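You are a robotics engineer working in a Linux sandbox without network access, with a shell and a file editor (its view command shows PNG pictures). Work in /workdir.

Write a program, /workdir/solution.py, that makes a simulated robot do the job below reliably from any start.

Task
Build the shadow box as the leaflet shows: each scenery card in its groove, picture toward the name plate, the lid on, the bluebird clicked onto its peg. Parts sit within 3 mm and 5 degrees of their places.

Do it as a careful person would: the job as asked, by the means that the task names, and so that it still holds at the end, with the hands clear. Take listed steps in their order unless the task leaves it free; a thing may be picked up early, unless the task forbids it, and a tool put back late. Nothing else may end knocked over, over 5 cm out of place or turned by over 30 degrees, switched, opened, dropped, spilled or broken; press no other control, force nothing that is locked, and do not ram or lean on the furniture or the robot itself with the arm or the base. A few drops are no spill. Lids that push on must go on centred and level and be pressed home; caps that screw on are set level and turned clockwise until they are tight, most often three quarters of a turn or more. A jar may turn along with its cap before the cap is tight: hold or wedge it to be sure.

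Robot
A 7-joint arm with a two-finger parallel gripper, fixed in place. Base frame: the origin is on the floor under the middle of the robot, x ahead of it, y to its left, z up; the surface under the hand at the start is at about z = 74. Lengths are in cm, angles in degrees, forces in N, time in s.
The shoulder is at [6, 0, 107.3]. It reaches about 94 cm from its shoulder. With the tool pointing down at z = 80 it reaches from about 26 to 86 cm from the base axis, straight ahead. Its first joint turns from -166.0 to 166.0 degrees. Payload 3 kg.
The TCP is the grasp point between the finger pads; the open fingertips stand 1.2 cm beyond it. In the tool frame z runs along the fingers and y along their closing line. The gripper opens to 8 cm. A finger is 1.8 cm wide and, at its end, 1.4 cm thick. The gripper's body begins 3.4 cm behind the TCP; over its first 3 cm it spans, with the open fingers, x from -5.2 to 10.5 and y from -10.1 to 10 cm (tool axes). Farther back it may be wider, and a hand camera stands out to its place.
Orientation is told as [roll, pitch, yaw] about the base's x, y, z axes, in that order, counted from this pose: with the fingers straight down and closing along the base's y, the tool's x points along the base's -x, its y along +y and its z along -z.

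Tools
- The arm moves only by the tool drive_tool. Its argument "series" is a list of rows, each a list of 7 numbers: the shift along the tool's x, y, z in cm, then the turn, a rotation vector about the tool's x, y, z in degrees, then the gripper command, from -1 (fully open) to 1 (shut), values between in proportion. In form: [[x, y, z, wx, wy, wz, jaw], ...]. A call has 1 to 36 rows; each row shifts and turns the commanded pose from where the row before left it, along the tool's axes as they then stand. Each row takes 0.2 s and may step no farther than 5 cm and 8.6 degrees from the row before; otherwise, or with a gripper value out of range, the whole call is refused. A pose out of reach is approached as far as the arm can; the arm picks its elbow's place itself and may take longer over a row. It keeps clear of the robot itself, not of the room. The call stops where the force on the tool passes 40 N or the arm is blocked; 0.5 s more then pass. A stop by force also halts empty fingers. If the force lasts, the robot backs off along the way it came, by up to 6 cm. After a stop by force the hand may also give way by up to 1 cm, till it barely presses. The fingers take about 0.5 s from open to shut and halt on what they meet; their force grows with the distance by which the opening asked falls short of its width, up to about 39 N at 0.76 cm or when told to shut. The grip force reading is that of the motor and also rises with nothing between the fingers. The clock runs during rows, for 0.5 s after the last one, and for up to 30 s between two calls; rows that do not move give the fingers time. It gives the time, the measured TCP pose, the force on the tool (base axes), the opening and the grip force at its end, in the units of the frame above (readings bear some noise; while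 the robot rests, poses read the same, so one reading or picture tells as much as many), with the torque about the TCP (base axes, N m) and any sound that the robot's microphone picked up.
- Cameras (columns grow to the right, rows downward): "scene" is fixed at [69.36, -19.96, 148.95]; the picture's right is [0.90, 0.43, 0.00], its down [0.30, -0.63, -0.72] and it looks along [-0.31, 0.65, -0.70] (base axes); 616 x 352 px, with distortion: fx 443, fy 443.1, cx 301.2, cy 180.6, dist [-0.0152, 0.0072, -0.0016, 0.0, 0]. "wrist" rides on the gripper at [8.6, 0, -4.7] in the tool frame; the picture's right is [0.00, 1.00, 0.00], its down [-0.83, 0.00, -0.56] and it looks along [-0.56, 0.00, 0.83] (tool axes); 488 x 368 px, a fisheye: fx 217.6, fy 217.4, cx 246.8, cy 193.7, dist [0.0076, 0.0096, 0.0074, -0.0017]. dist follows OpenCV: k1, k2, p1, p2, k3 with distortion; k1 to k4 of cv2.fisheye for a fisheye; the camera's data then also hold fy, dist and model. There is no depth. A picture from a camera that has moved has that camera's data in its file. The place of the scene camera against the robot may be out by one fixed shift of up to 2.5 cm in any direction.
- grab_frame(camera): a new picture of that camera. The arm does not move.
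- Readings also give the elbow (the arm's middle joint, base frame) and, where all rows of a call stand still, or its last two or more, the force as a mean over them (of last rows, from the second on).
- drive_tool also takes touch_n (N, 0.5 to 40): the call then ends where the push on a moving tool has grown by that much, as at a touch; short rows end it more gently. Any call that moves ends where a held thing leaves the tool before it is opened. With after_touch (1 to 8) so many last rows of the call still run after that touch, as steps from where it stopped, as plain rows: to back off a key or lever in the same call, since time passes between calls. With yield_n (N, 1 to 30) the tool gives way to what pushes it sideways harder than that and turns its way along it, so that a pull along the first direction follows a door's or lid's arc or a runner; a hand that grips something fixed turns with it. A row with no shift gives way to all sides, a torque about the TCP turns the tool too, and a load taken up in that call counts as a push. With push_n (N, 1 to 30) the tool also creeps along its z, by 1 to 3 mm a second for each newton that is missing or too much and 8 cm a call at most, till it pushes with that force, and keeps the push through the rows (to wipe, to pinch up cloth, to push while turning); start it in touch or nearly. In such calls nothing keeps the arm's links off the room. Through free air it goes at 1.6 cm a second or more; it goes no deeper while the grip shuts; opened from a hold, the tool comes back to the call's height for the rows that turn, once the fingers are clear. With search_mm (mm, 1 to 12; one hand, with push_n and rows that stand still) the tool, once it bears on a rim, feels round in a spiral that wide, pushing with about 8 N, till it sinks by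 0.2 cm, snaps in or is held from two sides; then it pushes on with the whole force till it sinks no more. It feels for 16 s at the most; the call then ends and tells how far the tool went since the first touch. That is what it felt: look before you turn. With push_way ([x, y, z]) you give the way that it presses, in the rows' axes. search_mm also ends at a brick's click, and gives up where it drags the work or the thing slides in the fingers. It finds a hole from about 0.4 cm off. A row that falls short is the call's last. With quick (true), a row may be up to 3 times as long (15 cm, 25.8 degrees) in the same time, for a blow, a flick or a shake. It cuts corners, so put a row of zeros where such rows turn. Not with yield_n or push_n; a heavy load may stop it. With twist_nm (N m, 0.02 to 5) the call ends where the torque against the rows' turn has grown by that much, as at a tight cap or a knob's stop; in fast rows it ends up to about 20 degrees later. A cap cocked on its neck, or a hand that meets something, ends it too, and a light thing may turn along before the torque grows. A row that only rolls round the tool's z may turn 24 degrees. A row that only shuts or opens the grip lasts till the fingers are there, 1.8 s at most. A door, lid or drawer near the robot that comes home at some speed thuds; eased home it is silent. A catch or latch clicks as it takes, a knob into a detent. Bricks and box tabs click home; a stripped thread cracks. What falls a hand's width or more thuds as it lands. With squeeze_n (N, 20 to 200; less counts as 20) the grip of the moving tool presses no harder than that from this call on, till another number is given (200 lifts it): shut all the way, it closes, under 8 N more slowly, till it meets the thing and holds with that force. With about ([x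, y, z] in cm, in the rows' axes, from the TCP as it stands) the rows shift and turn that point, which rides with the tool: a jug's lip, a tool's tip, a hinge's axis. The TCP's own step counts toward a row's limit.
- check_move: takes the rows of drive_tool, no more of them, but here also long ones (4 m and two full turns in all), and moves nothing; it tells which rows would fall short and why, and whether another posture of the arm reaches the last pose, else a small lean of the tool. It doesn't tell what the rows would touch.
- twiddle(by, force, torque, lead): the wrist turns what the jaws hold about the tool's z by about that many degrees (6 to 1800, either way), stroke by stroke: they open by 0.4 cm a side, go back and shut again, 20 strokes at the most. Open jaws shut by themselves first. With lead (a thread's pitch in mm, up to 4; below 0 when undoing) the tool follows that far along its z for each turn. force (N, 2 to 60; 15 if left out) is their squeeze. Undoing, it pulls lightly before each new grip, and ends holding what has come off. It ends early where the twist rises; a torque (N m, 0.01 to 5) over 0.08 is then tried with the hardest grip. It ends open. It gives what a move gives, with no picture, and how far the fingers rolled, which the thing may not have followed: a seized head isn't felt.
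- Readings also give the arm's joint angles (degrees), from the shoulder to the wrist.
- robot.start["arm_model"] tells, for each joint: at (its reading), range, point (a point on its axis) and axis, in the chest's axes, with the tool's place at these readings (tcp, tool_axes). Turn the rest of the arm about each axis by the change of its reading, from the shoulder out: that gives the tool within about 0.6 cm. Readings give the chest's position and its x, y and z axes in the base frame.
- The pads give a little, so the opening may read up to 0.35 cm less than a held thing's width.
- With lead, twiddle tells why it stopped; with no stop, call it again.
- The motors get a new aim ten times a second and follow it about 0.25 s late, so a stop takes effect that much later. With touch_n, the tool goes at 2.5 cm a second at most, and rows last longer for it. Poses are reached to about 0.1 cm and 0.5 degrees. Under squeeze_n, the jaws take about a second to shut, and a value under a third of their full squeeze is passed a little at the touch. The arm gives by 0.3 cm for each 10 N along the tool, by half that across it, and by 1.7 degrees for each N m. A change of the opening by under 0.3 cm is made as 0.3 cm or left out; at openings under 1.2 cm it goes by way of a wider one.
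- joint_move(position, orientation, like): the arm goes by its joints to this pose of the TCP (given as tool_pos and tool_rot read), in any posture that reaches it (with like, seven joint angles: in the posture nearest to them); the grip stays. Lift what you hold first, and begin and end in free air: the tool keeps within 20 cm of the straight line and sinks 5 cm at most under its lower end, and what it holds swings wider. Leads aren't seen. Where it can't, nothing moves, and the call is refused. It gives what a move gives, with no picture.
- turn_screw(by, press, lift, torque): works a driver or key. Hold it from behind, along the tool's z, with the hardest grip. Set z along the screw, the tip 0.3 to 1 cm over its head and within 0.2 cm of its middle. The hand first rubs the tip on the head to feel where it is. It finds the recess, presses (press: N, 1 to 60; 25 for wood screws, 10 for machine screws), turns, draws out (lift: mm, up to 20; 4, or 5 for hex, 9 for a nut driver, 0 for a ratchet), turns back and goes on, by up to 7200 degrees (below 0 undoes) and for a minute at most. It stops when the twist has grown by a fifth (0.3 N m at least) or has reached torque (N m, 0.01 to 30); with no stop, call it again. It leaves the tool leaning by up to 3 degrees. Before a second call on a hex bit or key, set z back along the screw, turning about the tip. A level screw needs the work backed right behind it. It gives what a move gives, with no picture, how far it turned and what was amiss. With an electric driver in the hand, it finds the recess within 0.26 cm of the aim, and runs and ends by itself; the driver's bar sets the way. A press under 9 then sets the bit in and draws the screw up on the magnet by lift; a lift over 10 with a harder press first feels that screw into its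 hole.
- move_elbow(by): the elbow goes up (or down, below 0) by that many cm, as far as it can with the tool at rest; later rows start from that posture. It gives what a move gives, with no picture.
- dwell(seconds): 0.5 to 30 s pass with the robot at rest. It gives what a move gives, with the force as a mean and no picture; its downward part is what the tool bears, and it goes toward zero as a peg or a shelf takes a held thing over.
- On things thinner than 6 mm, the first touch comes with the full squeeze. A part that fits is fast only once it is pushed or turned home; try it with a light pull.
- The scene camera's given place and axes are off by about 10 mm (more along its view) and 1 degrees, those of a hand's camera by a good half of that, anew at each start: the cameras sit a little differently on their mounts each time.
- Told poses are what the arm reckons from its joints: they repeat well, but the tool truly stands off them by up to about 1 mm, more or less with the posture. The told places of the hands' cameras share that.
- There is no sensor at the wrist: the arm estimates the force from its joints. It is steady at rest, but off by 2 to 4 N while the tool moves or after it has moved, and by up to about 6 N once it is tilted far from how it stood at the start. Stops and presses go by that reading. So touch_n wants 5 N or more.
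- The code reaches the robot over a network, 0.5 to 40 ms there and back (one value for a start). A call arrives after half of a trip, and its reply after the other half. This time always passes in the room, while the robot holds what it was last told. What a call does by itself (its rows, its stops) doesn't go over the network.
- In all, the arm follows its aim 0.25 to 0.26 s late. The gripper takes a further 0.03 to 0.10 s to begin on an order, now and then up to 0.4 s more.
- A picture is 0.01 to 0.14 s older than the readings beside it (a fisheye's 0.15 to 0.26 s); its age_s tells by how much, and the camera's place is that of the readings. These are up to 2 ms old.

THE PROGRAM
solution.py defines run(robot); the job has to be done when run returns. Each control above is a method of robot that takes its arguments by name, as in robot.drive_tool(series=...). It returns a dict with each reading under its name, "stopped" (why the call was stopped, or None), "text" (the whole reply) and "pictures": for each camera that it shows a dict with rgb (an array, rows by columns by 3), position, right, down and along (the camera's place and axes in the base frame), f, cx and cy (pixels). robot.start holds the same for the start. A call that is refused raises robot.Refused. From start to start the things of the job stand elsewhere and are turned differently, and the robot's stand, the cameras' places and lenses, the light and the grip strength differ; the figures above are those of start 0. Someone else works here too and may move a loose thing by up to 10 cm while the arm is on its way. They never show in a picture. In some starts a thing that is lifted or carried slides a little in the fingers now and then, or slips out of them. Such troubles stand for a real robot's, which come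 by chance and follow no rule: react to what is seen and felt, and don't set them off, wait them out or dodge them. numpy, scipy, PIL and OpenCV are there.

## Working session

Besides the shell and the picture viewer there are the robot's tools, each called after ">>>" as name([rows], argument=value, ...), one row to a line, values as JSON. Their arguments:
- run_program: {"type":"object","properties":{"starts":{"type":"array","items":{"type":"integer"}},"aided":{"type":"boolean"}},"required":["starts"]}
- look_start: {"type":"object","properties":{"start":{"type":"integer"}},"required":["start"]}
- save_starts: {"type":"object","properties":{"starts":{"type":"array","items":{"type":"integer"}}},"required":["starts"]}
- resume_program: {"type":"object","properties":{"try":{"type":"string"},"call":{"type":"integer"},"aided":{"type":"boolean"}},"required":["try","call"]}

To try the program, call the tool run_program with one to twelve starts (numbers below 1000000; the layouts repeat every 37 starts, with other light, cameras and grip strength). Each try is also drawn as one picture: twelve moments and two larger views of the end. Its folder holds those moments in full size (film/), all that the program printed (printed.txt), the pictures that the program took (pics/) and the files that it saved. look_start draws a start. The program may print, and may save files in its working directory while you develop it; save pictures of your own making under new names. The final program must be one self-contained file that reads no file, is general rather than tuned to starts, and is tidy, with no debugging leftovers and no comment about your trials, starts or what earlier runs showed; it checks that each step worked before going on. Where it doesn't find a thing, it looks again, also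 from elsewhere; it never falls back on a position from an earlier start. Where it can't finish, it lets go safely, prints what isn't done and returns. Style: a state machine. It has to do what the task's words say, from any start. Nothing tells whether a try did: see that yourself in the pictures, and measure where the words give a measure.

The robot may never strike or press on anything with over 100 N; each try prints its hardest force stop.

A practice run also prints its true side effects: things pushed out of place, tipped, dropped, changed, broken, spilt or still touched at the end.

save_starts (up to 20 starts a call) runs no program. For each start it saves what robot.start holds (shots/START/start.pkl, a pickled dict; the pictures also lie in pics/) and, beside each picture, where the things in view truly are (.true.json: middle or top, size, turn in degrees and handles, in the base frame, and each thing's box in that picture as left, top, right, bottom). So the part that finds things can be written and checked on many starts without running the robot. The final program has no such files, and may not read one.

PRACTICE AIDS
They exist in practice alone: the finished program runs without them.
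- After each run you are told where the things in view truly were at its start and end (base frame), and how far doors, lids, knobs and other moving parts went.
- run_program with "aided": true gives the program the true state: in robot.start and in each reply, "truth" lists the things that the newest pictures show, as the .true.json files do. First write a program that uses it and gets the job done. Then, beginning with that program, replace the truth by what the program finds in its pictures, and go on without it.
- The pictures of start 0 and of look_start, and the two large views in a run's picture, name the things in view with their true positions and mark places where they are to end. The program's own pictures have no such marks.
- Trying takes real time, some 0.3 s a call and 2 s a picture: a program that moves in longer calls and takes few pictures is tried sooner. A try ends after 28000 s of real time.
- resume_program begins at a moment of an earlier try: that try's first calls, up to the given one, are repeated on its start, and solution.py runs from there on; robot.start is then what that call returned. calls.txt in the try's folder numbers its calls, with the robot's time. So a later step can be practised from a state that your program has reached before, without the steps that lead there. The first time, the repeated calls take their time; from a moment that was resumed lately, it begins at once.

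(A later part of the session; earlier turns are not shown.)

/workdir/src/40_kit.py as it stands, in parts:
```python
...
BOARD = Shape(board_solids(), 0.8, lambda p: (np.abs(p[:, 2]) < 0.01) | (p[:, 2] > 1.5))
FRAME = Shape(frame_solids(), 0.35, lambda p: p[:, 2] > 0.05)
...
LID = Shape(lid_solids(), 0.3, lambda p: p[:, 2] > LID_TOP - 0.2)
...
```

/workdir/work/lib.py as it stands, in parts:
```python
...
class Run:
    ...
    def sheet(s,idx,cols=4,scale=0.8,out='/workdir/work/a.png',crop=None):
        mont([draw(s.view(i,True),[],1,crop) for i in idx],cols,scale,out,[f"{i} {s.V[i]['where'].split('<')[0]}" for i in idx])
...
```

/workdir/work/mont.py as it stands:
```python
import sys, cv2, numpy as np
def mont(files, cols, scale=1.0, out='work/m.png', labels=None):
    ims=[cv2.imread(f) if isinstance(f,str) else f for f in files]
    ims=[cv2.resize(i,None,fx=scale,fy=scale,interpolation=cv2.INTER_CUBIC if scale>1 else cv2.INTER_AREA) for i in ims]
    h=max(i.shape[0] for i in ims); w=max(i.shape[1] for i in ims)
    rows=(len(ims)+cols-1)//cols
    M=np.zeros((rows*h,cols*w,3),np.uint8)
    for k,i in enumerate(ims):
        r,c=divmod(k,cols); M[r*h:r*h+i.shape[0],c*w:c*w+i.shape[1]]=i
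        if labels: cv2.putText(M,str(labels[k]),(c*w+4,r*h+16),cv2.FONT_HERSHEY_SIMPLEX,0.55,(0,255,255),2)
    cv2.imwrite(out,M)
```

View /workdir/runs/023_start2/film.png

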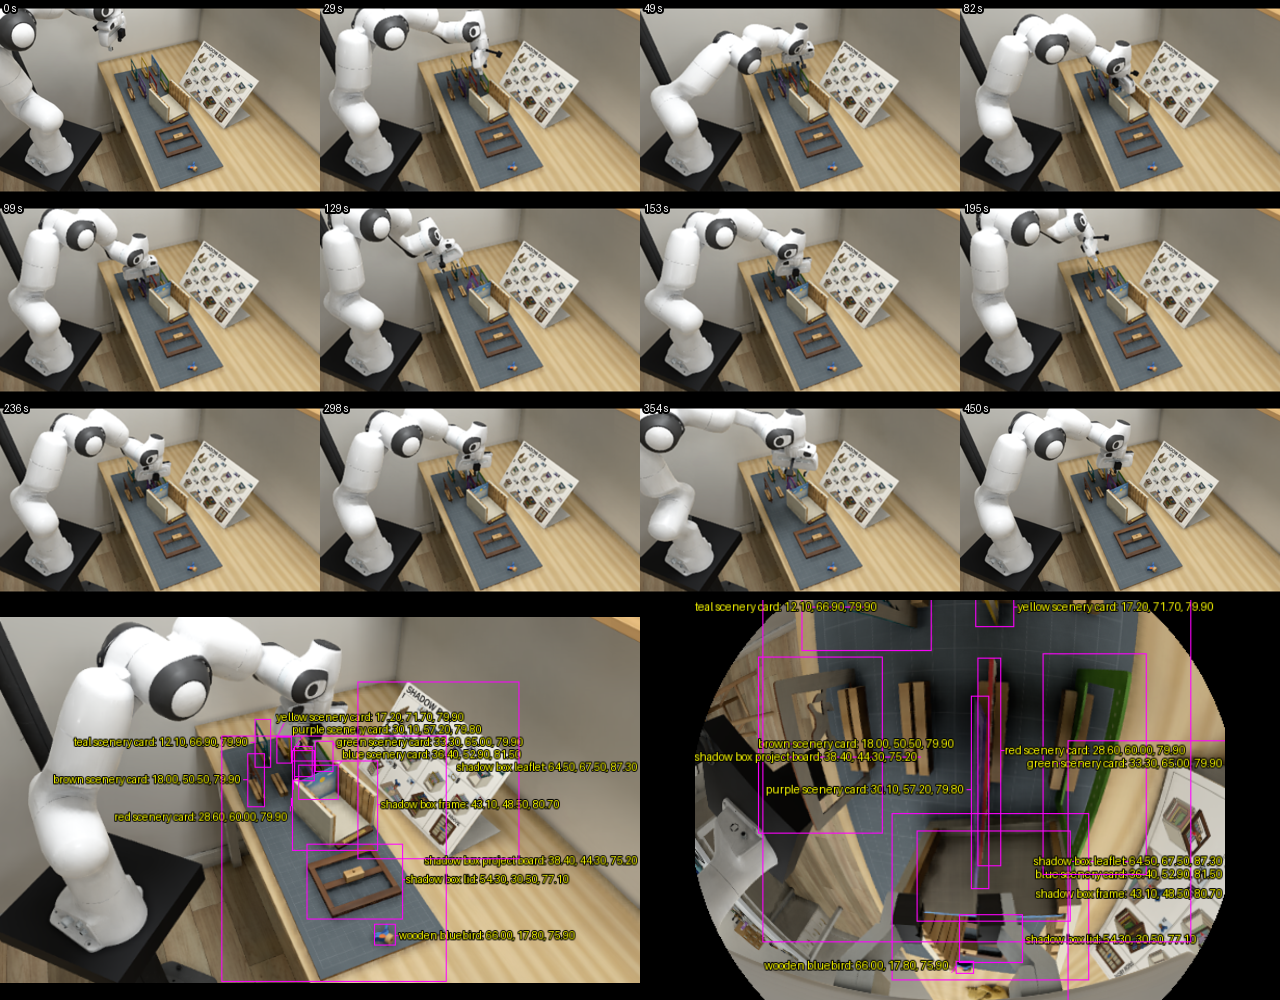

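```bash
cd /workdir; cat > work/tr.sh <<'EOF'
#!/bin/bash
# tr.sh RUN FROM_PATTERN LINES : condensed trace
awk -v p="$2" '$0 ~ p {f=1} f' $(ls -d /workdir/runs/$1* | head -1)/trace.txt | grep -v "check_move.*every row\|overview<\|views_of<\|s recover \|rise<recover" | awk '/fit whole.*fitted/{ if ($(NF-2)>best) {best=$(NF-2); line=$0}; next} /fit (FRAME|LID|BOARD)/ && !/track_/ {next} {if (line!="") print line; line=""; best=0; print}' | sed -e 's/fitted<fit_loose_card<sighting//' -e "s/stopped in row \([0-9]*\): the force on the tool changed.*/TOUCH@\1/" -e "s/'touch_n'/t/" -e "s/'squeeze_n'/sq/" | cut -c1-200 | head -${3:-60}
EOF
chmod +x work/tr.sh; work/tr.sh 023_start3 DROP 30; echo; work/tr.sh 023_start7 DROP 75
```

```text
DROP green 0.3344179565219656
#94 157s slot_card 14r  p[39.65, 66.61, 98.47] r[-0.2, -0.1, 134.8] F[-2.4, -2.0, 2.5] w0.0 q7 -66.2  HEARD thud
!! SETBACK slot_card green dropped on purpose
green: dropped on purpose
== [14] recover green @94
  fit BOARD v[27, 28, 29] fitted<track_board<recover at [45.25 46.09 74.87] yaw -45.12 lean 0.11 moved [-0.02 -0.01  0.   -0.06  0.1   0.02] score 0.96 n 1564
== [15] find_card green @103
  fit whole green v[30, 31, 32]  at [49.79 71.46 80.  ] yaw -132.85 lean 90.53 moved [-0.21  0.42  0.62  5.87 -1.41 -5.2 ] score 0.50 n 949
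!! SETBACK find_card green the card is not in sight
green: the card is not in sight
== [16] recover green @121
  fit BOARD v[36, 37, 38] fitted<track_board<recover at [45.26 46.1  74.86] yaw -45.12 lean 0.03 moved [-0.01  0.01 -0.02  0.   -0.03 -0.  ] score 0.96 n 1217
== [17] find_card green @130
  fit whole green v[39, 40, 41]  at [55.09 68.89 82.49] yaw -38.27 lean 150.72 moved [-0.01 -0.17  0.13 -1.62  0.06 -1.2 ] score 0.49 n 801
!! SETBACK find_card green the card is not in sight
green: the card is not in sight
== [18] recover green @148
  fit BOARD v[45, 46, 47] fitted<track_board<recover at [45.28 46.09 74.82] yaw -45.14 lean 0.09 moved [ 0.03  0.   -0.04 -0.02  0.09 -0.02] score 0.97 n 1209
== [19] find_card green @157
  fit whole green v[51, 52, 53]  at [49.79 71.28 79.67] yaw 48.71 lean 89.36 moved [-0.02 -0.14  0.19 -0.19  0.59 -3.39] score 0.49 n 1001
!! SETBACK find_card green the card is not in sight
green: the card is not in sight
== [20] recover green @175
  fit BOARD v[54, 55, 56] fitted<track_board<recover at [45.26 46.08 74.9 ] yaw -45.19 lean 0.03 moved [-0.01 -0.01  0.08  0.03  0.01 -0.05] score 0.75 n 1480
== [21] find_card green @184
  fit whole green v[57, 58, 59]  at [56.22 65.34 79.61] yaw -135.00 lean 88.05 moved [-0.08  0.73  0.02  1.57 -1.5  -3.04] score 0.46 n 961
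!! SETBACK find_card green the card is not in sight
green: the card is not in sight
== [22] recover green @202
  fit BOARD v[63, 64, 65] fitted<track_board<recover at [45.28 46.09 74.84] yaw -45.08 lean 0.11 moved [ 0.01  0.02 -0.06 -0.02  0.11  0.11] score 0.95 n 1363

DROP purple 0.3483624169403216
#49 85s slot_card 13r  p[27.34, 52.03, 95.53] r[-0.1, 0.1, 135.2] F[1.0, 1.7, -1.3] w0.0 q7 -61.0  
!! SETBACK slot_card purple dropped on purpose
purple: dropped on purpose
== [6] recover purple @49
  fit BOARD v[17, 18, 19] fitted<track_board<recover at [42.88 41.62 74.91] yaw -44.72 lean 0.09 moved [ 0.02 -0.01  0.01 -0.    0.09 -0.03] score 0.90 n 1198
== [7] find_card purple @58
  fit whole purple v[20, 21, 22]  at [27.35 52.27 76.29] yaw -44.62 lean 47.15 moved [-0.02 -0.2  -0.3  -0.06 -0.37 -0.86] score 0.83 n 594
== [8] lift_card purple @67
#69 113s lift_card 10r  p[21.32, 45.99, 87.06] r[-22.3, -0.2, 134.9] F[-0.2, 0.7, 1.8] w2.38 q7 -3.5  
#70 115s feel<lift_card 8r {t: 8.0} p[22.29, 47.21, 83.35] r[-22.1, -0.5, 135.5] F[-0.4, 0.5, 2.3] w2.38 q7 6.2  
#71 122s grip<lift_card 7r {sq: 20} p[22.22, 47.11, 83.37] r[-21.8, -0.5, 135.9] F[-0.7, -0.1, 3.3] w1.28 q7 5.1  
#72 124s lift_card 11r  p[24.55, 49.47, 85.79] r[-22.2, -0.2, 135.1] F[-6.5, 1.4, -6.4] w0.49 q7 -7.0  
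#73 126s grip<shut_on<lift_card 5r {sq: 200} p[24.58, 49.47, 85.7] r[-22.6, -0.1, 135.1] F[-5.7, 2.6, -5.6] w0.49 q7 -5.8  
#74 128s grip<shut_on<lift_card 5r {sq: 200} p[24.57, 49.46, 85.72] r[-22.5, 0.0, 135.3] F[-0.7, 1.0, 0.4] w2.41 q7 -6.2  
!! SETBACK lift_card purple the fingers did not get hold
purple: the fingers did not get hold
== [9] recover purple @74
  fit BOARD v[23, 24, 25] fitted<track_board<recover at [43.87 41.95 74.74] yaw -44.94 lean 0.09 moved [ 0.46  0.93 -0.17  0.08  0.04 -0.22] score 0.38 n 1221
== [10] find_card purple @83
  fit whole purple v[26, 27, 28]  at [29.09 53.49 76.28] yaw 133.79 lean 47.36 moved [ 0.01  0.12  0.01  1.25 -0.07 -0.1 ] score 0.82 n 812
== [11] lift_card purple @92
== [12] pinch_card purple @92
#94 163s pinch_card 27r  p[21.3, 54.41, 86.01] r[-0.1, 0.0, 43.7] F[-0.2, -0.1, 1.0] w1.65 q7 50.2  
#95 165s pinch_card 5r  p[21.33, 54.3, 83.78] r[-0.1, 0.0, 43.7] F[-0.8, 0.3, 2.3] w1.65 q7 51.8  
#96 168s feel<pinch_card 16r {t: 6} p[21.29, 54.35, 81.65] r[-0.2, 0.0, 43.7] F[-0.1, -1.1, 1.8] w1.68 q7 53.4  
#97 171s grip<shut_on<pinch_card 7r {sq: 20} p[21.3, 54.36, 81.67] r[-0.2, 0.0, 43.7] F[-1.1, -0.9, 3.1] w0.96 q7 53.4  
#98 173s rise<pinch_card 6r  p[21.27, 54.38, 85.61] r[-0.2, 0.0, 43.7] F[-0.2, -0.3, 0.3] w0.96 q7 50.3  
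== [13] lay_card purple @98
  fit whole purple v[29] refit_load<lay_card at [29.26 53.92 80.59] yaw 134.39 lean 51.39 moved [ 0.17 -0.57 -0.01 -4.06 -0.92 -0.13] score 0.82 n 156
  fit whole purple v[29] refit_load<lay_card at [28.97 53.49 79.9 ] yaw 135.65 lean 47.52 moved [ 0.06 -0.15  0.3  -0.2  -0.51  2.21] score 0.42 n 205
  fit whole purple v[29] refit_load<lay_card at [27.92 53.65 78.54] yaw 136.54 lean 42.45 moved [ 0.89  0.85  0.26  5.01 -3.69  0.21] score 0.32 n 250
#100 check_move manages<can_go<choose_face_grip would fall short: row 24, 25, 26, 27 (row 24: joint 5 at its end (1 is at the shoulder); short by 1.1 cm and 6.0 degrees; no clear posture reaches the l
#101 check_move manages<can_go<choose_face_grip would fall short: row 25, 26, 27 (row 25: joint 5 at its end (1 is at the shoulder); short by 0.7 cm and 1.0 degrees; no clear posture reaches the last 
#102 check_move manages<can_go<choose_face_grip would fall short: row 24, 25 (row 24: joint 5 at its end (1 is at the shoulder); short by 2.0 cm and 0.0 degrees; no clear posture reaches the last pose
#103 check_move manages<can_go<choose_face_grip would fall short: row 27 (row 27: joint 5 at its end (1 is at the shoulder); short by 5.2 cm and 0.0 degrees; no clear posture reaches the last pose fro
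#106 check_move manages<can_go<choose_face_grip would fall short: row 24, 25, 26, 27 (row 24: joint 5 at its end (1 is at the shoulder); short by 1.1 cm and 6.0 degrees; no clear posture reaches the l
#107 check_move manages<can_go<choose_face_grip would fall short: row 25, 26, 27 (row 25: joint 5 at its end (1 is at the shoulder); short by 0.7 cm and 1.0 degrees; no clear posture reaches the last 
#108 check_move manages<can_go<choose_face_grip would fall short: row 25, 26 (row 25: joint 5 at its end (1 is at the shoulder); short by 1.7 cm and 0.0 degrees; no clear posture reaches the last pose
#109 check_move manages<can_go<choose_face_grip would fall short: row 27 (row 27: joint 5 at its end (1 is at the shoulder); short by 4.8 cm and 0.0 degrees; no clear posture reaches the last pose fro
#112 check_move manages<can_go<choose_face_grip would fall short: row 24, 25, 26, 27 (row 24: joint 5 at its end (1 is at the shoulder); short by 1.0 cm and 5.0 degrees; no clear posture reaches the l
#113 check_move manages<can_go<choose_face_grip would fall short: row 25, 26, 27 (row 25: joint 5 at its end (1 is at the shoulder); short by 0.5 cm and 1.0 degrees; no clear posture reaches the last 
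#114 check_move manages<can_go<choose_face_grip would fall short: row 25, 26 (row 25: joint 5 at its end (1 is at the shoulder); short by 1.0 cm and 0.0 degrees; no clear posture reaches the last pose
#115 check_move manages<can_go<choose_face_grip would fall short: row 27 (row 27: joint 5 at its end (1 is at the shoulder); short by 4.3 cm and 0.0 degrees; no clear posture reaches the last pose fro
#118 check_move manages<can_go<choose_face_grip would fall short: row 25, 26 (row 25: joint 5 at its end (1 is at the shoulder); short by 0.4 cm and 0.0 degrees; no clear posture reaches the last pose
#119 check_move manages<can_go<choose_face_grip would fall short: row 27 (row 27: joint 5 at its end (1 is at the shoulder); short by 3.7 cm and 0.0 degrees; no clear posture reaches the last pose fro
#122 178s lay_card 13r  p[41.55, 48.03, 93.35] r[-0.6, -38.5, 43.2] F[-0.9, 1.4, 1.9] w0.96 q7 97.1  
  fit FRAME v[30] fit_frame<track_frame<lay_card at [43.75 41.89 74.93] yaw -46.14 lean 0.01 moved [-0.   -0.   -0.    0.    0.   -0.01] score 0.91 n 640
!! SETBACK lay_card purple the frame is not where it was
purple: the frame is not where it was
== [14] recover purple @123
  fit BOARD v[31, 32, 33] fitted<track_board<recover at [44.36 42.6  74.84] yaw -46.15 lean 0.12 moved [-0.11  0.8   0.11  0.    0.12 -1.21] score 0.92 n 878
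== [15] lay_card purple @132
  fit whole purple v[34] refit_load<lay_card at [ 60.81  17.84 100.69] yaw 68.25 lean 51.51 moved [ 0.03  0.01  0.12 -0.05 -0.06 -0.11] score 0.63 n 161
  fit whole purple v[34] refit_load<lay_card at [ 60.5   17.78 100.16] yaw 68.88 lean 49.39 moved [-0.13  0.12  0.38  2.07  0.63  1.73] score 0.66 n 207
  fit whole purple v[34] refit_load<lay_card at [ 60.86  17.74 100.12] yaw 69.71 lean 52.43 moved [-0.03 -0.53  0.45 -0.96  0.13  2.51] score 0.41 n 140
#134 check_move manages<can_go<choose_face_grip would fall short: row 22, 23, 24, 25 (row 22: joint 5 at its end (1 is at the shoulder); short by 0.9 cm and 6.0 degrees; no clear posture reaches the l
#135 check_move manages<can_go<choose_face_grip would fall short: row 24, 25, 26 (row 24: joint 5 at its end (1 is at the shoulder); short by 0.6 cm and 1.0 degrees; no clear posture reaches the last 
#136 check_move manages<can_go<choose_face_grip would fall short: row 24, 25 (row 24: joint 5 at its end (1 is at the shoulder); short by 1.7 cm and 0.0 degrees; no clear posture reaches the last pose
#137 check_move manages<can_go<choose_face_grip would fall short: row 26 (row 26: joint 5 at its end (1 is at the shoulder); short by 5.0 cm and 0.0 degrees; no clear posture reaches the last pose fro
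#140 check_move manages<can_go<choose_face_grip would fall short: row 22, 23, 24, 25 (row 22: joint 5 at its end (1 is at the shoulder); short by 0.7 cm and 6.0 degrees; no clear posture reaches the l
#141 check_move manages<can_go<choose_face_grip would fall short: row 24, 25, 26 (row 24: joint 5 at its end (1 is at the shoulder); short by 0.5 cm and 1.0 degrees; no clear posture reaches the last 
#142 check_move manages<can_go<choose_face_grip would fall short: row 24, 25 (row 24: joint 5 at its end (1 is at the shoulder); short by 1.3 cm and 0.0 degrees; no clear posture reaches the last pose
#143 check_move manages<can_go<choose_face_grip would fall short: row 26 (row 26: joint 5 at its end (1 is at the shoulder); short by 4.6 cm and 0.0 degrees; no clear posture reaches the last pose fro
#146 check_move manages<can_go<choose_face_grip would fall short: row 22, 23, 24, 25 (row 22: joint 5 at its end (1 is at the shoulder); short by 0.6 cm and 5.0 degrees; no clear posture reaches the l
#147 check_move manages<can_go<choose_face_grip would fall short: row 24, 25, 26 (row 24: joint 5 at its end (1 is at the shoulder); short by 0.4 cm and 1.0 degrees; no clear posture reaches the last 
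#148 check_move manages<can_go<choose_face_grip would fall short: row 24, 25 (row 24: joint 5 at its end (1 is at the shoulder); short by 0.7 cm and 0.0 degrees; no clear posture reaches the last pose
#149 check_move manages<can_go<choose_face_grip would fall short: row 26 (row 26: joint 5 at its end (1 is at the shoulder); short by 4.0 cm and 0.0 degrees; no clear posture reaches the last pose fro
#152 check_move manages<can_go<choose_face_grip would fall short: row 24, 25 (row 24: joint 5 at its end (1 is at the shoulder); short by 0.3 cm and 0.0 degrees; no clear posture reaches the last pose
#153 check_move manages<can_go<choose_face_grip would fall short: row 26 (row 26: joint 5 at its end (1 is at the shoulder); short by 3.7 cm and 0.0 degrees; no clear posture reaches the last pose fro
#156 200s lay_card 20r  p[41.38, 48.1, 93.27] r[1.8, -40.7, 42.0] F[-0.6, 1.5, 1.8] w0.96 q7 112.9  
  fit FRAME v[35] fit_frame<track_frame<lay_card at [45.5  43.55 74.91] yaw -46.19 lean 0.02 moved [-0.    0.   -0.   -0.    0.01 -0.03] score 0.91 n 743
#158 202s lay_card 6r  p[41.36, 48.0, 89.72] r[1.8, -40.7, 42.0] F[-0.1, 1.9, 2.4] w0.96 q7 119.7  
#159 204s feel<lay_card 7r {t: 8.0} p[41.49, 47.98, 88.21] r[1.8, -40.7, 42.0] F[-1.0, 1.3, 2.1] w0.96 q7 119.8  
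#160 206s grip<let_go<lay_card 5r {sq: 200} p[41.48, 47.97, 88.19] r[1.8, -40.8, 42.1] F[-1.3, 1.4, 2.0] w1.65 q7 119.8  
```

```bash
cd /workdir; sed -i 's/check_move.\*every row/check_move/' work/tr.sh; work/tr.sh 023_start7 "^#160 " 130; cd work; python3 - <<'EOF'
from lib import *
r=Run('023_start3'); r.sheet([27,30,31,32],2,1.3)
EOF
```

```text
#160 206s grip<let_go<lay_card 5r {sq: 200} p[41.48, 47.97, 88.19] r[1.8, -40.8, 42.1] F[-1.3, 1.4, 2.0] w1.65 q7 119.8  
#161 208s lay_card 7r  p[40.07, 46.6, 90.47] r[1.8, -40.8, 42.1] F[-0.6, 2.6, 1.2] w1.65 q7 116.2  
== [16] find_card purple @161
  fit whole purple v[36, 37, 38]  at [50.95 48.69 86.7 ] yaw 133.36 lean 89.78 moved [-0.07  0.    0.    0.22  0.45 -0.1 ] score 0.86 n 887
== [17] lift_card purple @170
#174 223s lift_card 26r  p[41.31, 39.46, 89.51] r[-54.6, 0.1, 133.6] F[-2.0, 1.6, 3.5] w2.35 q7 56.4  
#175 226s feel<lift_card 9r {t: 8.0} p[43.62, 41.88, 87.18] r[-55.0, -0.2, 133.1] F[-2.2, 0.7, 3.2] w2.35 q7 50.3  
#176 228s grip<lift_card 7r {sq: 20} p[43.61, 41.86, 87.23] r[-55.4, -0.3, 133.2] F[-2.3, 0.9, 5.9] w0.72 q7 50.8  
#177 232s lift_card 15r  p[44.84, 42.93, 93.03] r[-54.4, 0.0, 133.2] F[-1.1, 0.9, 1.3] w0.12 q7 48.0  
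#178 233s grip<shut_on<lift_card 5r {sq: 200} p[44.84, 42.93, 93.03] r[-54.4, 0.0, 133.2] F[-1.1, 1.0, 1.2] w0.12 q7 48.0  
#179 235s rise<lift_card 6r  p[44.8, 42.92, 96.09] r[-54.4, 0.0, 133.2] F[0.1, 1.6, 0.9] w0.12 q7 48.5  
== [18] slot_card purple @179
#180 242s slot_card 32r  p[51.76, 44.03, 99.88] r[-0.1, 0.2, -45.7] F[1.1, 0.0, 0.8] w0.12 q7 101.4  
  fit FRAME v[39] fit_frame<track_frame<slot_card at [45.45 43.54 74.87] yaw -46.23 lean 0.01 moved [ 0.    0.   -0.    0.01  0.    0.01] score 0.73 n 1475
  fit held v[39] fit_held_card<fit_held_card<slot_card at [51.74 44.04 89.58] yaw -45.66 lean 0.33 moved [ 0.    0.    0.    0.11 -0.    0.05] score 0.67 n 285
   HELD [ 0.06  0.    0.    0.11 -0.    0.05] 0.67
#182 244s slot_card 5r  p[48.87, 46.91, 98.62] r[-0.1, -0.5, -46.2] F[0.6, 0.7, -0.2] w0.12 q7 106.6  
  fit FRAME v[40] fit_frame<track_frame<slot_card at [45.46 43.55 74.86] yaw -46.29 lean 0.02 moved [-0.    0.   -0.    0.01  0.01 -0.  ] score 0.87 n 1224
#184 247s feel<slot_card 13r {t: 10} p[48.89, 47.01, 95.64] r[-0.1, -0.4, -46.2] F[0.5, 0.0, 1.0] w0.12 q7 108.5  
#185 251s feel<slot_card 18r {t: 10} p[48.92, 46.96, 86.81] r[-0.1, -0.4, -46.2] F[0.4, 0.3, 2.9] w0.12 q7 111.9  
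#186 253s grip<let_go<slot_card 5r {sq: 200} p[48.9, 46.95, 86.81] r[-0.1, -0.4, -46.6] F[0.4, -0.3, 2.1] w1.22 q7 112.2  
#187 255s rise<slot_card 8r  p[48.84, 46.95, 94.79] r[-0.2, -0.4, -46.5] F[0.6, 1.0, -0.8] w1.22 q7 109.0  
== [19] check_card purple @187
#188 256s check_card 4r  p[44.56, 42.84, 94.81] r[-0.1, -0.4, -46.6] F[1.1, 1.2, -0.2] w1.22 q7 106.8  
  fit purple v[41] check_card at [48.91 46.91 76.49] yaw -46.34 lean 0.10 moved [-0.05  0.02  0.08 -0.09 -0.02 -0.05] score 0.83 n 138
#190 258s check_card 3r  p[45.85, 44.14, 94.77] r[-0.2, -0.4, -46.6] F[0.2, 0.0, 0.3] w1.22 q7 107.8  
  fit purple v[42] check_card at [48.94 46.85 76.59] yaw -46.41 lean 0.06 moved [ 0.02 -0.    0.18  0.03  0.06 -0.11] score 0.77 n 128
#192 259s check_card 4r  p[43.04, 41.46, 94.81] r[-0.1, -0.4, -46.6] F[1.2, 0.4, 0.4] w1.22 q7 105.3  
  fit purple v[43] check_card at [48.88 46.89 76.65] yaw -46.42 lean 0.12 moved [-0.05 -0.01  0.24  0.11 -0.06 -0.13] score 0.80 n 138
!! SETBACK check_card purple the card is not in its groove
purple: the card is not in its groove
== [20] recover purple @193
  fit BOARD v[44, 45, 46] fitted<track_board<recover at [44.33 42.52 74.83] yaw -46.21 lean 0.03 moved [ 0.03 -0.07 -0.01 -0.03 -0.   -0.05] score 0.94 n 1187
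== [21] find_card purple @202
  fit whole purple v[47, 48, 49]  at [49.48 47.61 76.65] yaw -46.34 lean 5.22 moved [-0.16  0.91  0.24  5.22 -0.03 -0.05] score 0.63 n 476
== [22] lift_card purple @211
== [23] pinch_card purple @211
== [24] pick_card teal @211
#213 292s pick_card 11r  p[13.17, 60.47, 92.04] r[-0.3, 0.3, 133.9] F[1.6, 0.0, 0.7] w8.0 q7 -20.3  
#215 293s pick_card 4r  p[16.1, 63.26, 91.08] r[0.1, -0.1, 133.8] F[0.1, -0.5, -0.4] w8.0 q7 -23.9  
  fit teal v[50, 51] pick_card at [17.94 65.07 74.91] yaw -46.28 lean 0.09 moved [-0.04  0.05  0.08  0.09 -0.01 -0.08] score 0.83 n 430
#217 295s take<pick_card 6r  p[17.92, 65.1, 87.22] r[0.1, -0.1, 133.9] F[0.6, -0.2, 0.9] w2.35 q7 -25.4  
#218 297s feel<take<pick_card 7r {t: 8.0} p[18.0, 65.06, 84.19] r[0.1, -0.1, 133.9] F[0.8, 0.0, 2.1] w2.35 q7 -24.7  
#219 299s grip<shut_on<take 5r {sq: 200} p[17.99, 65.05, 84.2] r[0.1, -0.1, 133.8] F[0.2, -0.5, 2.0] w0.2 q7 -24.7  
#220 301s pick_card 7r  p[17.98, 65.05, 86.34] r[0.1, -0.1, 133.9] F[1.6, -0.3, -1.8] w0.2 q7 -24.9  
== [25] slot_card teal @220
#221 304s slot_card 16r  p[44.39, 48.01, 99.08] r[0.1, 0.0, 133.9] F[-0.6, 0.2, 0.2] w0.2 q7 -55.2  
  fit FRAME v[52] fit_frame<track_frame<slot_card at [45.45 43.6  74.88] yaw -46.24 lean 0.01 moved [ 0.   -0.   -0.01 -0.01 -0.   -0.01] score 0.74 n 1437
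  fit held v[52] fit_held_card<fit_held_card<slot_card at [44.39 48.07 89.83] yaw -46.24 lean 0.05 moved [-0.    0.03 -0.    0.03  0.   -0.09] score 0.86 n 254
   HELD [-0.06  0.03 -0.    0.03  0.   -0.09] 0.86
#223 306s slot_card 5r  p[47.22, 45.15, 97.66] r[0.1, 0.0, 133.9] F[0.3, 1.5, 0.3] w0.2 q7 -58.3  
  fit FRAME v[53] fit_frame<track_frame<slot_card at [45.47 43.58 74.93] yaw -46.20 lean 0.00 moved [ 0.  0.  0. -0. -0.  0.] score 0.81 n 1152
#225 309s feel<slot_card 12r {t: 10} p[47.19, 45.21, 94.62] r[0.0, -0.1, 133.9] F[0.9, 0.8, 1.1] w0.2 q7 -57.1  
#226 313s feel<slot_card 18r {t: 10} p[47.27, 45.14, 85.83] r[0.0, 0.1, 133.9] F[-2.4, 2.5, 2.7] w0.2 q7 -53.6  
#227 315s grip<let_go<slot_card 5r {sq: 200} p[47.35, 45.08, 85.78] r[0.0, 0.1, 133.9] F[0.1, 1.2, 0.8] w1.19 q7 -53.7  
#228 317s rise<slot_card 8r  p[47.31, 45.05, 93.88] r[0.1, 0.1, 133.9] F[0.0, 1.2, -1.2] w1.19 q7 -56.9  
== [26] check_card teal @228
#229 319s check_card 4r  p[42.94, 40.92, 93.82] r[0.0, 0.1, 133.9] F[0.9, 1.5, 0.1] w1.19 q7 -54.7  
  fit teal v[54] check_card at [47.23 45.2  76.61] yaw -46.19 lean 0.14 moved [ 0.05 -0.01  0.13  0.09  0.11  0.01] score 0.90 n 136
== [27] pick_card green @230
#232 321s pick_card 9r  p[34.44, 58.73, 92.13] r[0.0, 0.3, 133.7] F[0.6, 0.9, -0.4] w8.0 q7 -41.4  
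#234 322s pick_card 4r  p[37.32, 61.39, 91.05] r[0.3, -0.1, 133.7] F[-0.2, 0.6, 0.6] w8.0 q7 -44.9  
  fit green v[55, 56] pick_card at [39.1  63.21 74.85] yaw -46.29 lean 1.29 moved [-0.05  0.04  0.02  1.29  0.   -0.08] score 0.82 n 424
#236 324s take<pick_card 6r  p[39.04, 63.22, 87.18] r[-0.4, -0.1, 133.7] F[1.5, -0.1, 0.7] w2.38 q7 -46.1  
#237 326s feel<take<pick_card 7r {t: 8.0} p[39.09, 63.24, 84.21] r[-0.4, -0.1, 133.7] F[0.0, 0.0, 0.7] w2.38 q7 -45.4  
#238 328s grip<shut_on<take 5r {sq: 200} p[39.09, 63.23, 84.22] r[-0.3, -0.1, 133.8] F[0.0, 0.4, 0.3] w0.2 q7 -45.5  
#239 330s pick_card 7r  p[39.08, 63.17, 86.39] r[-0.4, -0.1, 133.7] F[0.4, 0.0, -2.6] w0.2 q7 -45.9  
== [28] slot_card green @239
#240 333s slot_card 13r  p[42.71, 46.52, 99.03] r[0.2, -0.2, 133.8] F[0.4, 0.4, 0.1] w0.2 q7 -54.9  
  fit FRAME v[57] fit_frame<track_frame<slot_card at [45.48 43.57 74.92] yaw -46.31 lean 0.01 moved [ 0.    0.    0.    0.01  0.   -0.  ] score 0.74 n 1374
  fit held v[57] fit_held_card<fit_held_card<slot_card at [42.69 46.49 89.69] yaw -46.24 lean 0.35 moved [-0.    0.01  0.   -0.11 -0.   -0.04] score 0.82 n 252
   HELD [-0.08  0.01  0.   -0.11 -0.   -0.04] 0.82
#242 335s slot_card 5r  p[45.51, 43.56, 97.78] r[-0.1, 0.1, 133.4] F[-0.7, 1.5, 0.2] w0.2 q7 -57.6  
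  fit FRAME v[58] fit_frame<track_frame<slot_card at [45.5  43.58 74.9 ] yaw -46.33 lean 0.01 moved [-0.    0.   -0.   -0.    0.   -0.01] score 0.83 n 1115
#244 338s feel<slot_card 13r {t: 10} p[45.48, 43.56, 94.73] r[-0.1, 0.1, 133.4] F[0.2, 0.5, 1.0] w0.2 q7 -56.3  
#245 342s feel<slot_card 18r {t: 10} p[45.48, 43.53, 85.86] r[-0.1, 0.1, 133.4] F[0.8, 0.5, 0.9] w0.2 q7 -51.9  
#246 344s grip<let_go<slot_card 5r {sq: 200} p[45.48, 43.53, 85.85] r[-0.1, 0.1, 133.4] F[0.8, 0.7, 1.1] w1.19 q7 -51.9  
#247 346s rise<slot_card 8r  p[45.46, 43.61, 93.89] r[-0.1, 0.1, 133.4] F[0.2, 0.2, -1.2] w1.19 q7 -55.7  
== [29] check_card green @247
#248 347s check_card 4r  p[41.12, 39.4, 93.91] r[-0.1, 0.1, 133.4] F[0.2, 0.8, 0.7] w1.19 q7 -54.1  
  fit green v[59] check_card at [45.49 43.57 76.66] yaw -46.53 lean 0.21 moved [ 0.   -0.02  0.21  0.15  0.15 -0.21] score 0.92 n 139
== [30] pick_card brown @249
#251 350s pick_card 9r  p[19.2, 44.03, 92.13] r[-0.1, 0.2, 133.9] F[0.5, 1.2, 0.2] w8.0 q7 -30.9  
#253 351s pick_card 4r  p[22.17, 46.9, 91.07] r[-0.1, 0.2, 133.9] F[-0.2, -0.2, 0.3] w8.0 q7 -33.0  
  fit brown v[60, 61] pick_card at [24.01 48.67 74.85] yaw -46.22 lean 3.18 moved [ 0.01  0.08  0.02  3.18 -0.   -0.01] score 0.85 n 424
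#255 353s take<pick_card 6r  p[23.96, 48.71, 87.19] r[0.3, -0.2, 133.9] F[0.5, -0.2, 1.1] w2.38 q7 -31.7  
#256 355s feel<take<pick_card 7r {t: 8.0} p[24.0, 48.61, 84.15] r[0.3, -0.2, 133.9] F[-0.3, 1.5, 0.9] w2.38 q7 -29.5  
#257 357s grip<shut_on<take 5r {sq: 200} p[24.01, 48.61, 84.16] r[0.3, -0.2, 133.9] F[0.0, 1.5, 0.9] w0.2 q7 -29.4  
#258 359s pick_card 7r  p[24.0, 48.7, 86.4] r[0.3, -0.2, 133.9] F[0.9, -0.2, -1.6] w0.2 q7 -31.4  
== [31] slot_card brown @258
DROP brown 0.311964037144393
#259 362s slot_card 13r  p[23.95, 48.57, 95.34] r[0.0, -0.3, 134.0] F[0.8, 0.2, 0.1] w0.0 q7 -37.6  HEARD thud
!! SETBACK slot_card brown dropped on purpose
brown: dropped on purpose
== [32] recover brown @259
  fit BOARD v[62, 63, 64] fitted<track_board<recover at [44.33 42.52 74.86] yaw -46.20 lean 0.06 moved [-0.   -0.    0.03 -0.    0.06  0.01] score 0.93 n 1380
== [33] find_card brown @268
  fit whole brown v[65, 66, 67]  at [25.37 48.97 77.02] yaw -62.65 lean 105.46 moved [ 0.39 -0.09  0.19  0.92 -2.61 -0.08] score 0.72 n 1205
== [34] lift_card brown @277
== [35] pinch_card brown @277
#279 390s pinch_card 11r  p[18.06, 43.74, 79.18] r[0.1, -0.4, 116.7] F[0.4, -0.9, -0.1] w2.03 q7 -6.7  
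#280 392s pinch_card 5r  p[18.14, 43.77, 76.89] r[-0.1, 0.3, 116.7] F[0.3, 0.9, 1.6] w2.03 q7 -3.0  
#281 394s feel<pinch_card 15r {t: 6} p[18.22, 43.77, 76.14] r[-0.1, 0.3, 116.7] F[0.7, 0.3, 0.8] w2.03 q7 -2.0 TOUCH@8
#282 395s feel<pinch_card 10r {t: 6} p[18.21, 43.78, 76.14] r[-0.1, 0.3, 116.8] F[0.1, -0.1, 0.3] w2.03 q7 -2.0 TOUCH@3
!! SETBACK pinch_card brown the fingers met something
brown: the fingers met something
== [36] recover brown @282
  fit BOARD v[68, 69, 70] fitted<track_board<recover at [44.33 42.53 74.84] yaw -46.15 lean 0.01 moved [-0.    0.   -0.03 -0.01 -0.    0.05] score 0.97 n 1272
== [37] find_card brown @291
  fit whole brown v[71, 72, 73]  at [25.38 48.97 77.06] yaw -62.63 lean 105.42 moved [ 0.    0.02 -0.01 -0.02  0.08  0.19] score 0.72 n 1185
== [38] lift_card brown @300
== [39] pinch_card brown @300
#302 430s pinch_card 19r  p[18.15, 43.7, 79.16] r[0.1, 0.3, 116.8] F[0.3, 0.7, 1.2] w2.0 q7 -74.2  
#303 431s pinch_card 5r  p[18.14, 43.75, 76.92] r[-0.1, -0.1, 116.3] F[-0.6, 0.9, 0.6] w2.0 q7 -78.1  
#304 433s feel<pinch_card 16r {t: 6} p[18.13, 43.73, 76.12] r[-0.1, -0.1, 116.3] F[-0.4, 0.5, 0.9] w2.0 q7 -79.4 TOUCH@8
#305 434s feel<pinch_card 10r {t: 6} p[18.14, 43.74, 76.12] r[-0.1, -0.1, 116.3] F[-0.8, 1.3, 0.9] w2.0 q7 -79.4 TOUCH@3
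!! SETBACK pinch_card brown the fingers met something
brown: the fingers met something
== [40] recover brown @305
  fit BOARD v[74, 75, 76] fitted<track_board<recover at [44.38 42.54 74.81] yaw -46.15 lean 0.13 moved [ 0.03  0.04 -0.02 -0.04  0.12  0.  ] score 0.98 n 1198
== [41] find_card brown @314
  fit whole brown v[77, 78, 79]  at [25.41 48.95 77.07] yaw -62.69 lean 105.36 moved [ 0.03  0.07 -0.04 -0.05 -0.04  0.08] score 0.76 n 1173
== [42] lift_card brown @323
== [43] pinch_card brown @323
#325 470s pinch_card 21r  p[18.15, 43.8, 79.13] r[-0.4, 0.2, 116.7] F[-0.8, 1.8, 0.5] w2.0 q7 -13.3  
#326 471s pinch_card 5r  p[18.17, 43.71, 76.9] r[0.1, 0.0, 116.6] F[0.9, 0.5, 1.0] w2.0 q7 -10.6  
#327 474s feel<pinch_card 16r {t: 6} p[18.24, 43.78, 76.16] r[0.0, 0.0, 116.6] F[0.5, 1.1, 0.1] w2.0 q7 -9.5 TOUCH@9
#328 475s feel<pinch_card 10r {t: 6} p[18.14, 43.79, 76.15] r[0.0, 0.0, 116.7] F[-0.8, 1.2, 0.3] w2.0 q7 -9.4 TOUCH@3
!! SETBACK pinch_card brown the fingers met something
brown: the fingers met something
```

View /workdir/work/a.png

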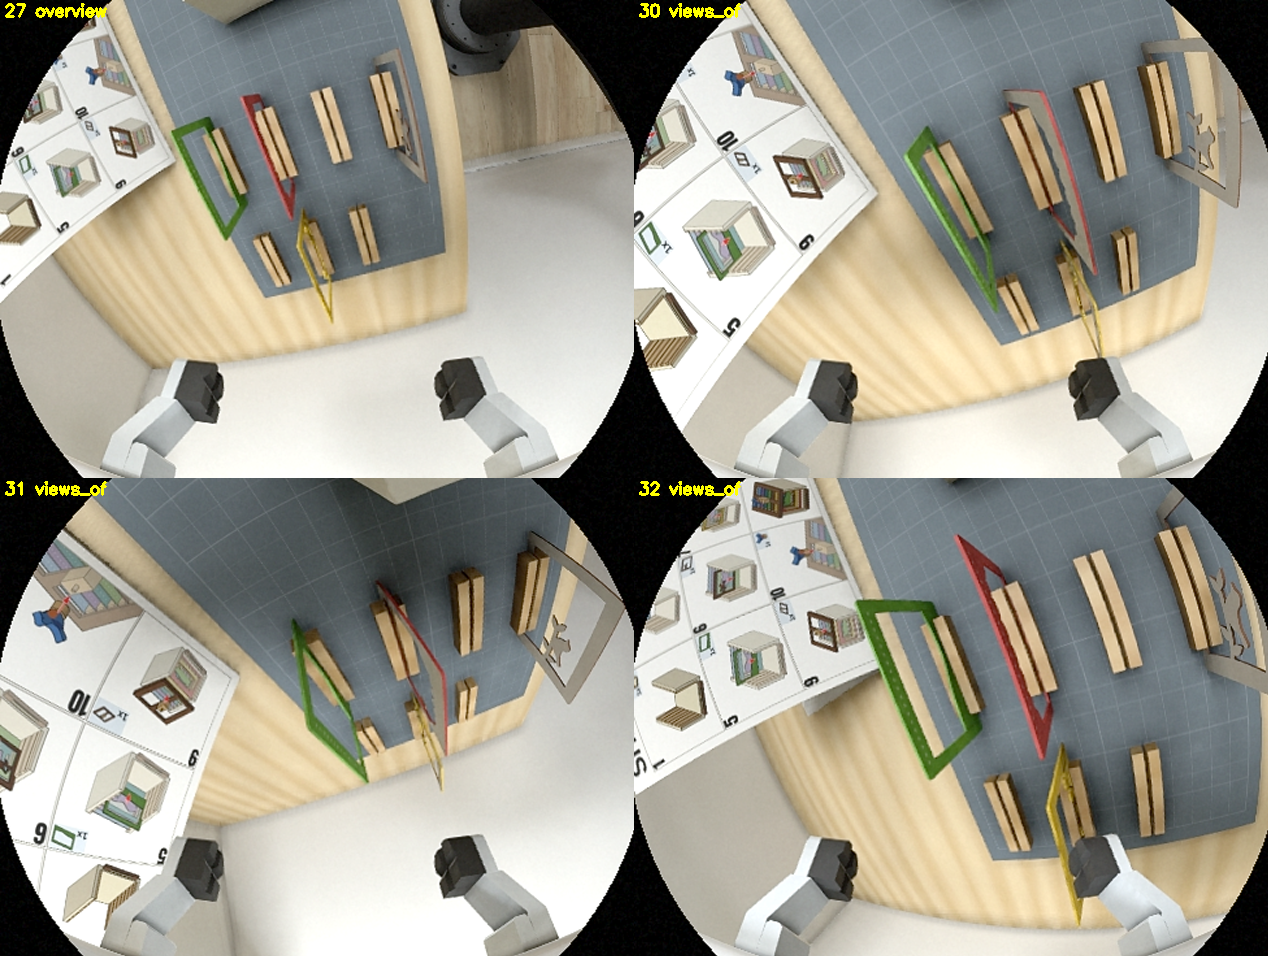

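```bash
cd /workdir; work/tr.sh 023_start7 "DROP red" 48; cd work; python3 - <<'EOF'
from lib import *
r=Run('023_start7'); 
idx=[i for i,v in enumerate(r.V) if 'views_of' in v['where']]; print(idx)
r.sheet([26,27,36,37,idx[-1],idx[-5]],3,0.87)
EOF
```

```text
DROP red 0.42576958324519265
#506 718s slot_card 14r  p[34.09, 58.36, 98.45] r[0.0, 0.1, 133.5] F[0.2, 0.6, -0.3] w0.0 q7 -83.7  HEARD thud
!! SETBACK slot_card red dropped on purpose
red: dropped on purpose
== [68] recover red @506
  fit BOARD v[116, 117, 118] fitted<track_board<recover at [44.35 42.54 74.89] yaw -46.21 lean 0.12 moved [ 0.06  0.03  0.05 -0.05  0.1   0.03] score 0.77 n 1597
== [69] find_card red @515
  fit whole red v[119, 120, 121]  at [33.87 58.21 76.69] yaw -46.49 lean 90.18 moved [ 0.05  0.02  0.33 -0.2  -1.05  3.29] score 0.83 n 830
== [70] lift_card red @524
== [71] pinch_card red @524
#526 748s pinch_card 22r  p[26.92, 59.94, 81.19] r[0.0, 0.1, -136.4] F[-0.7, 0.5, -0.5] w1.68 q7 -164.5  
#527 750s pinch_card 5r  p[26.99, 59.94, 79.11] r[0.0, 0.1, -136.4] F[0.0, 0.1, 1.3] w1.68 q7 -164.8  
#528 753s feel<pinch_card 16r {t: 6} p[26.99, 59.94, 76.8] r[0.0, 0.1, -136.4] F[-0.5, 0.8, 1.5] w1.68 q7 -165.0  
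#529 756s grip<shut_on<pinch_card 7r {sq: 20} p[26.96, 59.94, 76.79] r[-0.2, -0.1, -136.4] F[-0.7, 0.4, 1.1] w0.9 q7 -165.1  
#530 757s rise<pinch_card 6r  p[26.96, 59.97, 80.76] r[-0.1, 0.0, -136.6] F[0.1, 0.3, 0.0] w0.9 q7 -164.4  
== [72] lay_card red @530
  fit whole red v[122] refit_load<lay_card at [33.28 58.13 80.05] yaw -37.83 lean 95.98 moved [-0.36 -0.64  0.51  6.58  9.44 10.62] score 0.70 n 218
  fit whole red v[122] refit_load<lay_card at [33.09 58.03 79.79] yaw -41.41 lean 96.31 moved [-0.41 -0.29  0.71  6.34  5.66  6.62] score 0.59 n 235
  fit whole red v[122] refit_load<lay_card at [32.84 58.02 78.05] yaw -38.51 lean 90.91 moved [-0.56 -1.44  0.91  1.64  8.29 14.4 ] score 0.29 n 251
#544 762s lay_card 13r  p[39.81, 46.03, 94.1] r[-9.6, -7.8, -144.4] F[0.0, 0.8, -0.8] w0.9 q7 -178.9  
  fit FRAME v[123] fit_frame<track_frame<lay_card at [45.55 43.53 74.98] yaw -45.39 lean 0.00 moved [ 0.    0.   -0.   -0.   -0.    0.02] score 0.77 n 752
#546 764s lay_card 6r  p[39.78, 46.14, 90.53] r[-10.0, -7.7, -144.1] F[-0.1, -0.3, 0.3] w0.9 q7 -182.4  
#547 766s feel<lay_card 6r {t: 8.0} p[39.75, 46.13, 89.08] r[-10.0, -7.7, -144.1] F[0.0, 0.7, 0.9] w0.9 q7 -183.2  
#548 768s grip<let_go<lay_card 5r {sq: 200} p[39.75, 46.09, 89.06] r[-10.0, -7.7, -144.1] F[0.1, 1.0, 1.0] w1.71 q7 -183.3  
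#549 770s lay_card 7r  p[40.39, 45.85, 91.94] r[-10.0, -7.7, -144.1] F[-0.1, 0.9, -2.2] w1.71 q7 -181.7  
== [73] find_card red @549
  fit whole red v[124, 125, 126]  at [37.91 37.67 86.74] yaw 125.30 lean 89.26 moved [-0.01  0.03 -0.01  0.07  0.11  0.31] score 0.64 n 936
== [74] lift_card red @558
== [75] pinch_card red @558
#560 787s pinch_card 24r  p[38.54, 38.03, 91.27] r[-0.2, -0.1, -54.4] F[-0.1, -0.4, 0.4] w2.0 q7 100.3  
#561 789s pinch_card 5r  p[38.48, 37.95, 89.02] r[-0.2, 0.0, -55.0] F[0.2, 0.6, 1.5] w2.0 q7 99.1  
#562 792s feel<pinch_card 16r {t: 6} p[38.52, 38.06, 86.83] r[-0.2, 0.0, -55.0] F[-0.2, 1.0, 1.2] w2.0 q7 97.3  
#563 794s grip<shut_on<pinch_card 7r {sq: 20} p[38.52, 38.07, 86.85] r[-0.2, 0.0, -55.0] F[-0.7, 0.7, 1.3] w1.57 q7 97.3  
#564 796s rise<pinch_card 6r  p[38.48, 38.06, 90.87] r[-0.2, 0.0, -55.0] F[0.5, 0.4, -1.0] w1.57 q7 100.7  
== [76] lay_card red @564
  fit whole red v[127] refit_load<lay_card at [37.75 37.67 90.96] yaw 124.83 lean 90.72 moved [ 0.1   0.22 -0.12  1.43 -0.48 -0.93] score 0.70 n 167
  fit whole red v[127] refit_load<lay_card at [37.75 37.67 90.91] yaw 124.91 lean 90.50 moved [ 0.11  0.78 -0.11  1.21 -0.4  -0.43] score 0.68 n 170
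  fit whole red v[127] refit_load<lay_card at [37.85 37.27 89.92] yaw 125.29 lean 89.32 moved [-0.28  0.39 -0.27  0.04 -0.01 -0.55] score 0.57 n 212
#578 805s lay_card 31r  p[44.68, 42.94, 92.99] r[0.1, 0.4, 134.7] F[-0.6, -0.1, -0.2] w1.57 q7 -87.5  
  fit FRAME v[128] fit_frame<track_frame<lay_card at [45.53 43.47 74.96] yaw -45.85 lean 0.00 moved [-0.    0.   -0.01  0.    0.    0.01] score 0.86 n 521
#580 807s lay_card 6r  p[44.74, 42.86, 89.39] r[0.5, 0.1, 134.7] F[-0.2, -0.6, -0.6] w1.57 q7 -89.0  
#581 809s feel<lay_card 7r {t: 8.0} p[44.75, 42.91, 87.83] r[0.5, 0.1, 134.7] F[0.2, 0.2, 1.2] w1.57 q7 -89.1  
#582 811s grip<let_go<lay_card 5r {sq: 200} p[44.76, 42.91, 87.84] r[0.5, 0.1, 134.7] F[0.2, 0.4, 1.1] w1.97 q7 -89.1  
#583 813s lay_card 7r  p[44.8, 42.91, 90.85] r[0.5, 0.1, 134.7] F[-0.9, 0.2, -1.3] w1.97 q7 -88.6  
== [77] find_card red @583
  fit whole red v[129, 130, 131]  at [38.29 36.44 86.74] yaw 134.57 lean 89.33 moved [-0.18  0.34  0.21  3.75 -1.52 -3.5 ] score 0.67 n 962
== [78] lift_card red @592
== [79] pinch_card red @592
[20, 21, 22, 26, 27, 28, 36, 37, 38, 47, 48, 49, 65, 66, 67, 71, 72, 73, 77, 78, 79, 83, 84, 85, 89, 90, 91, 95, 96, 97, 100, 101, 102, 119, 120, 121, 124, 125, 126, 129, 130, 131, 135, 136, 137, 141, 142, 143, 147, 148, 149, 153, 154, 155, 159, 160, 161, 162, 163, 164, 168, 169, 170]
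```

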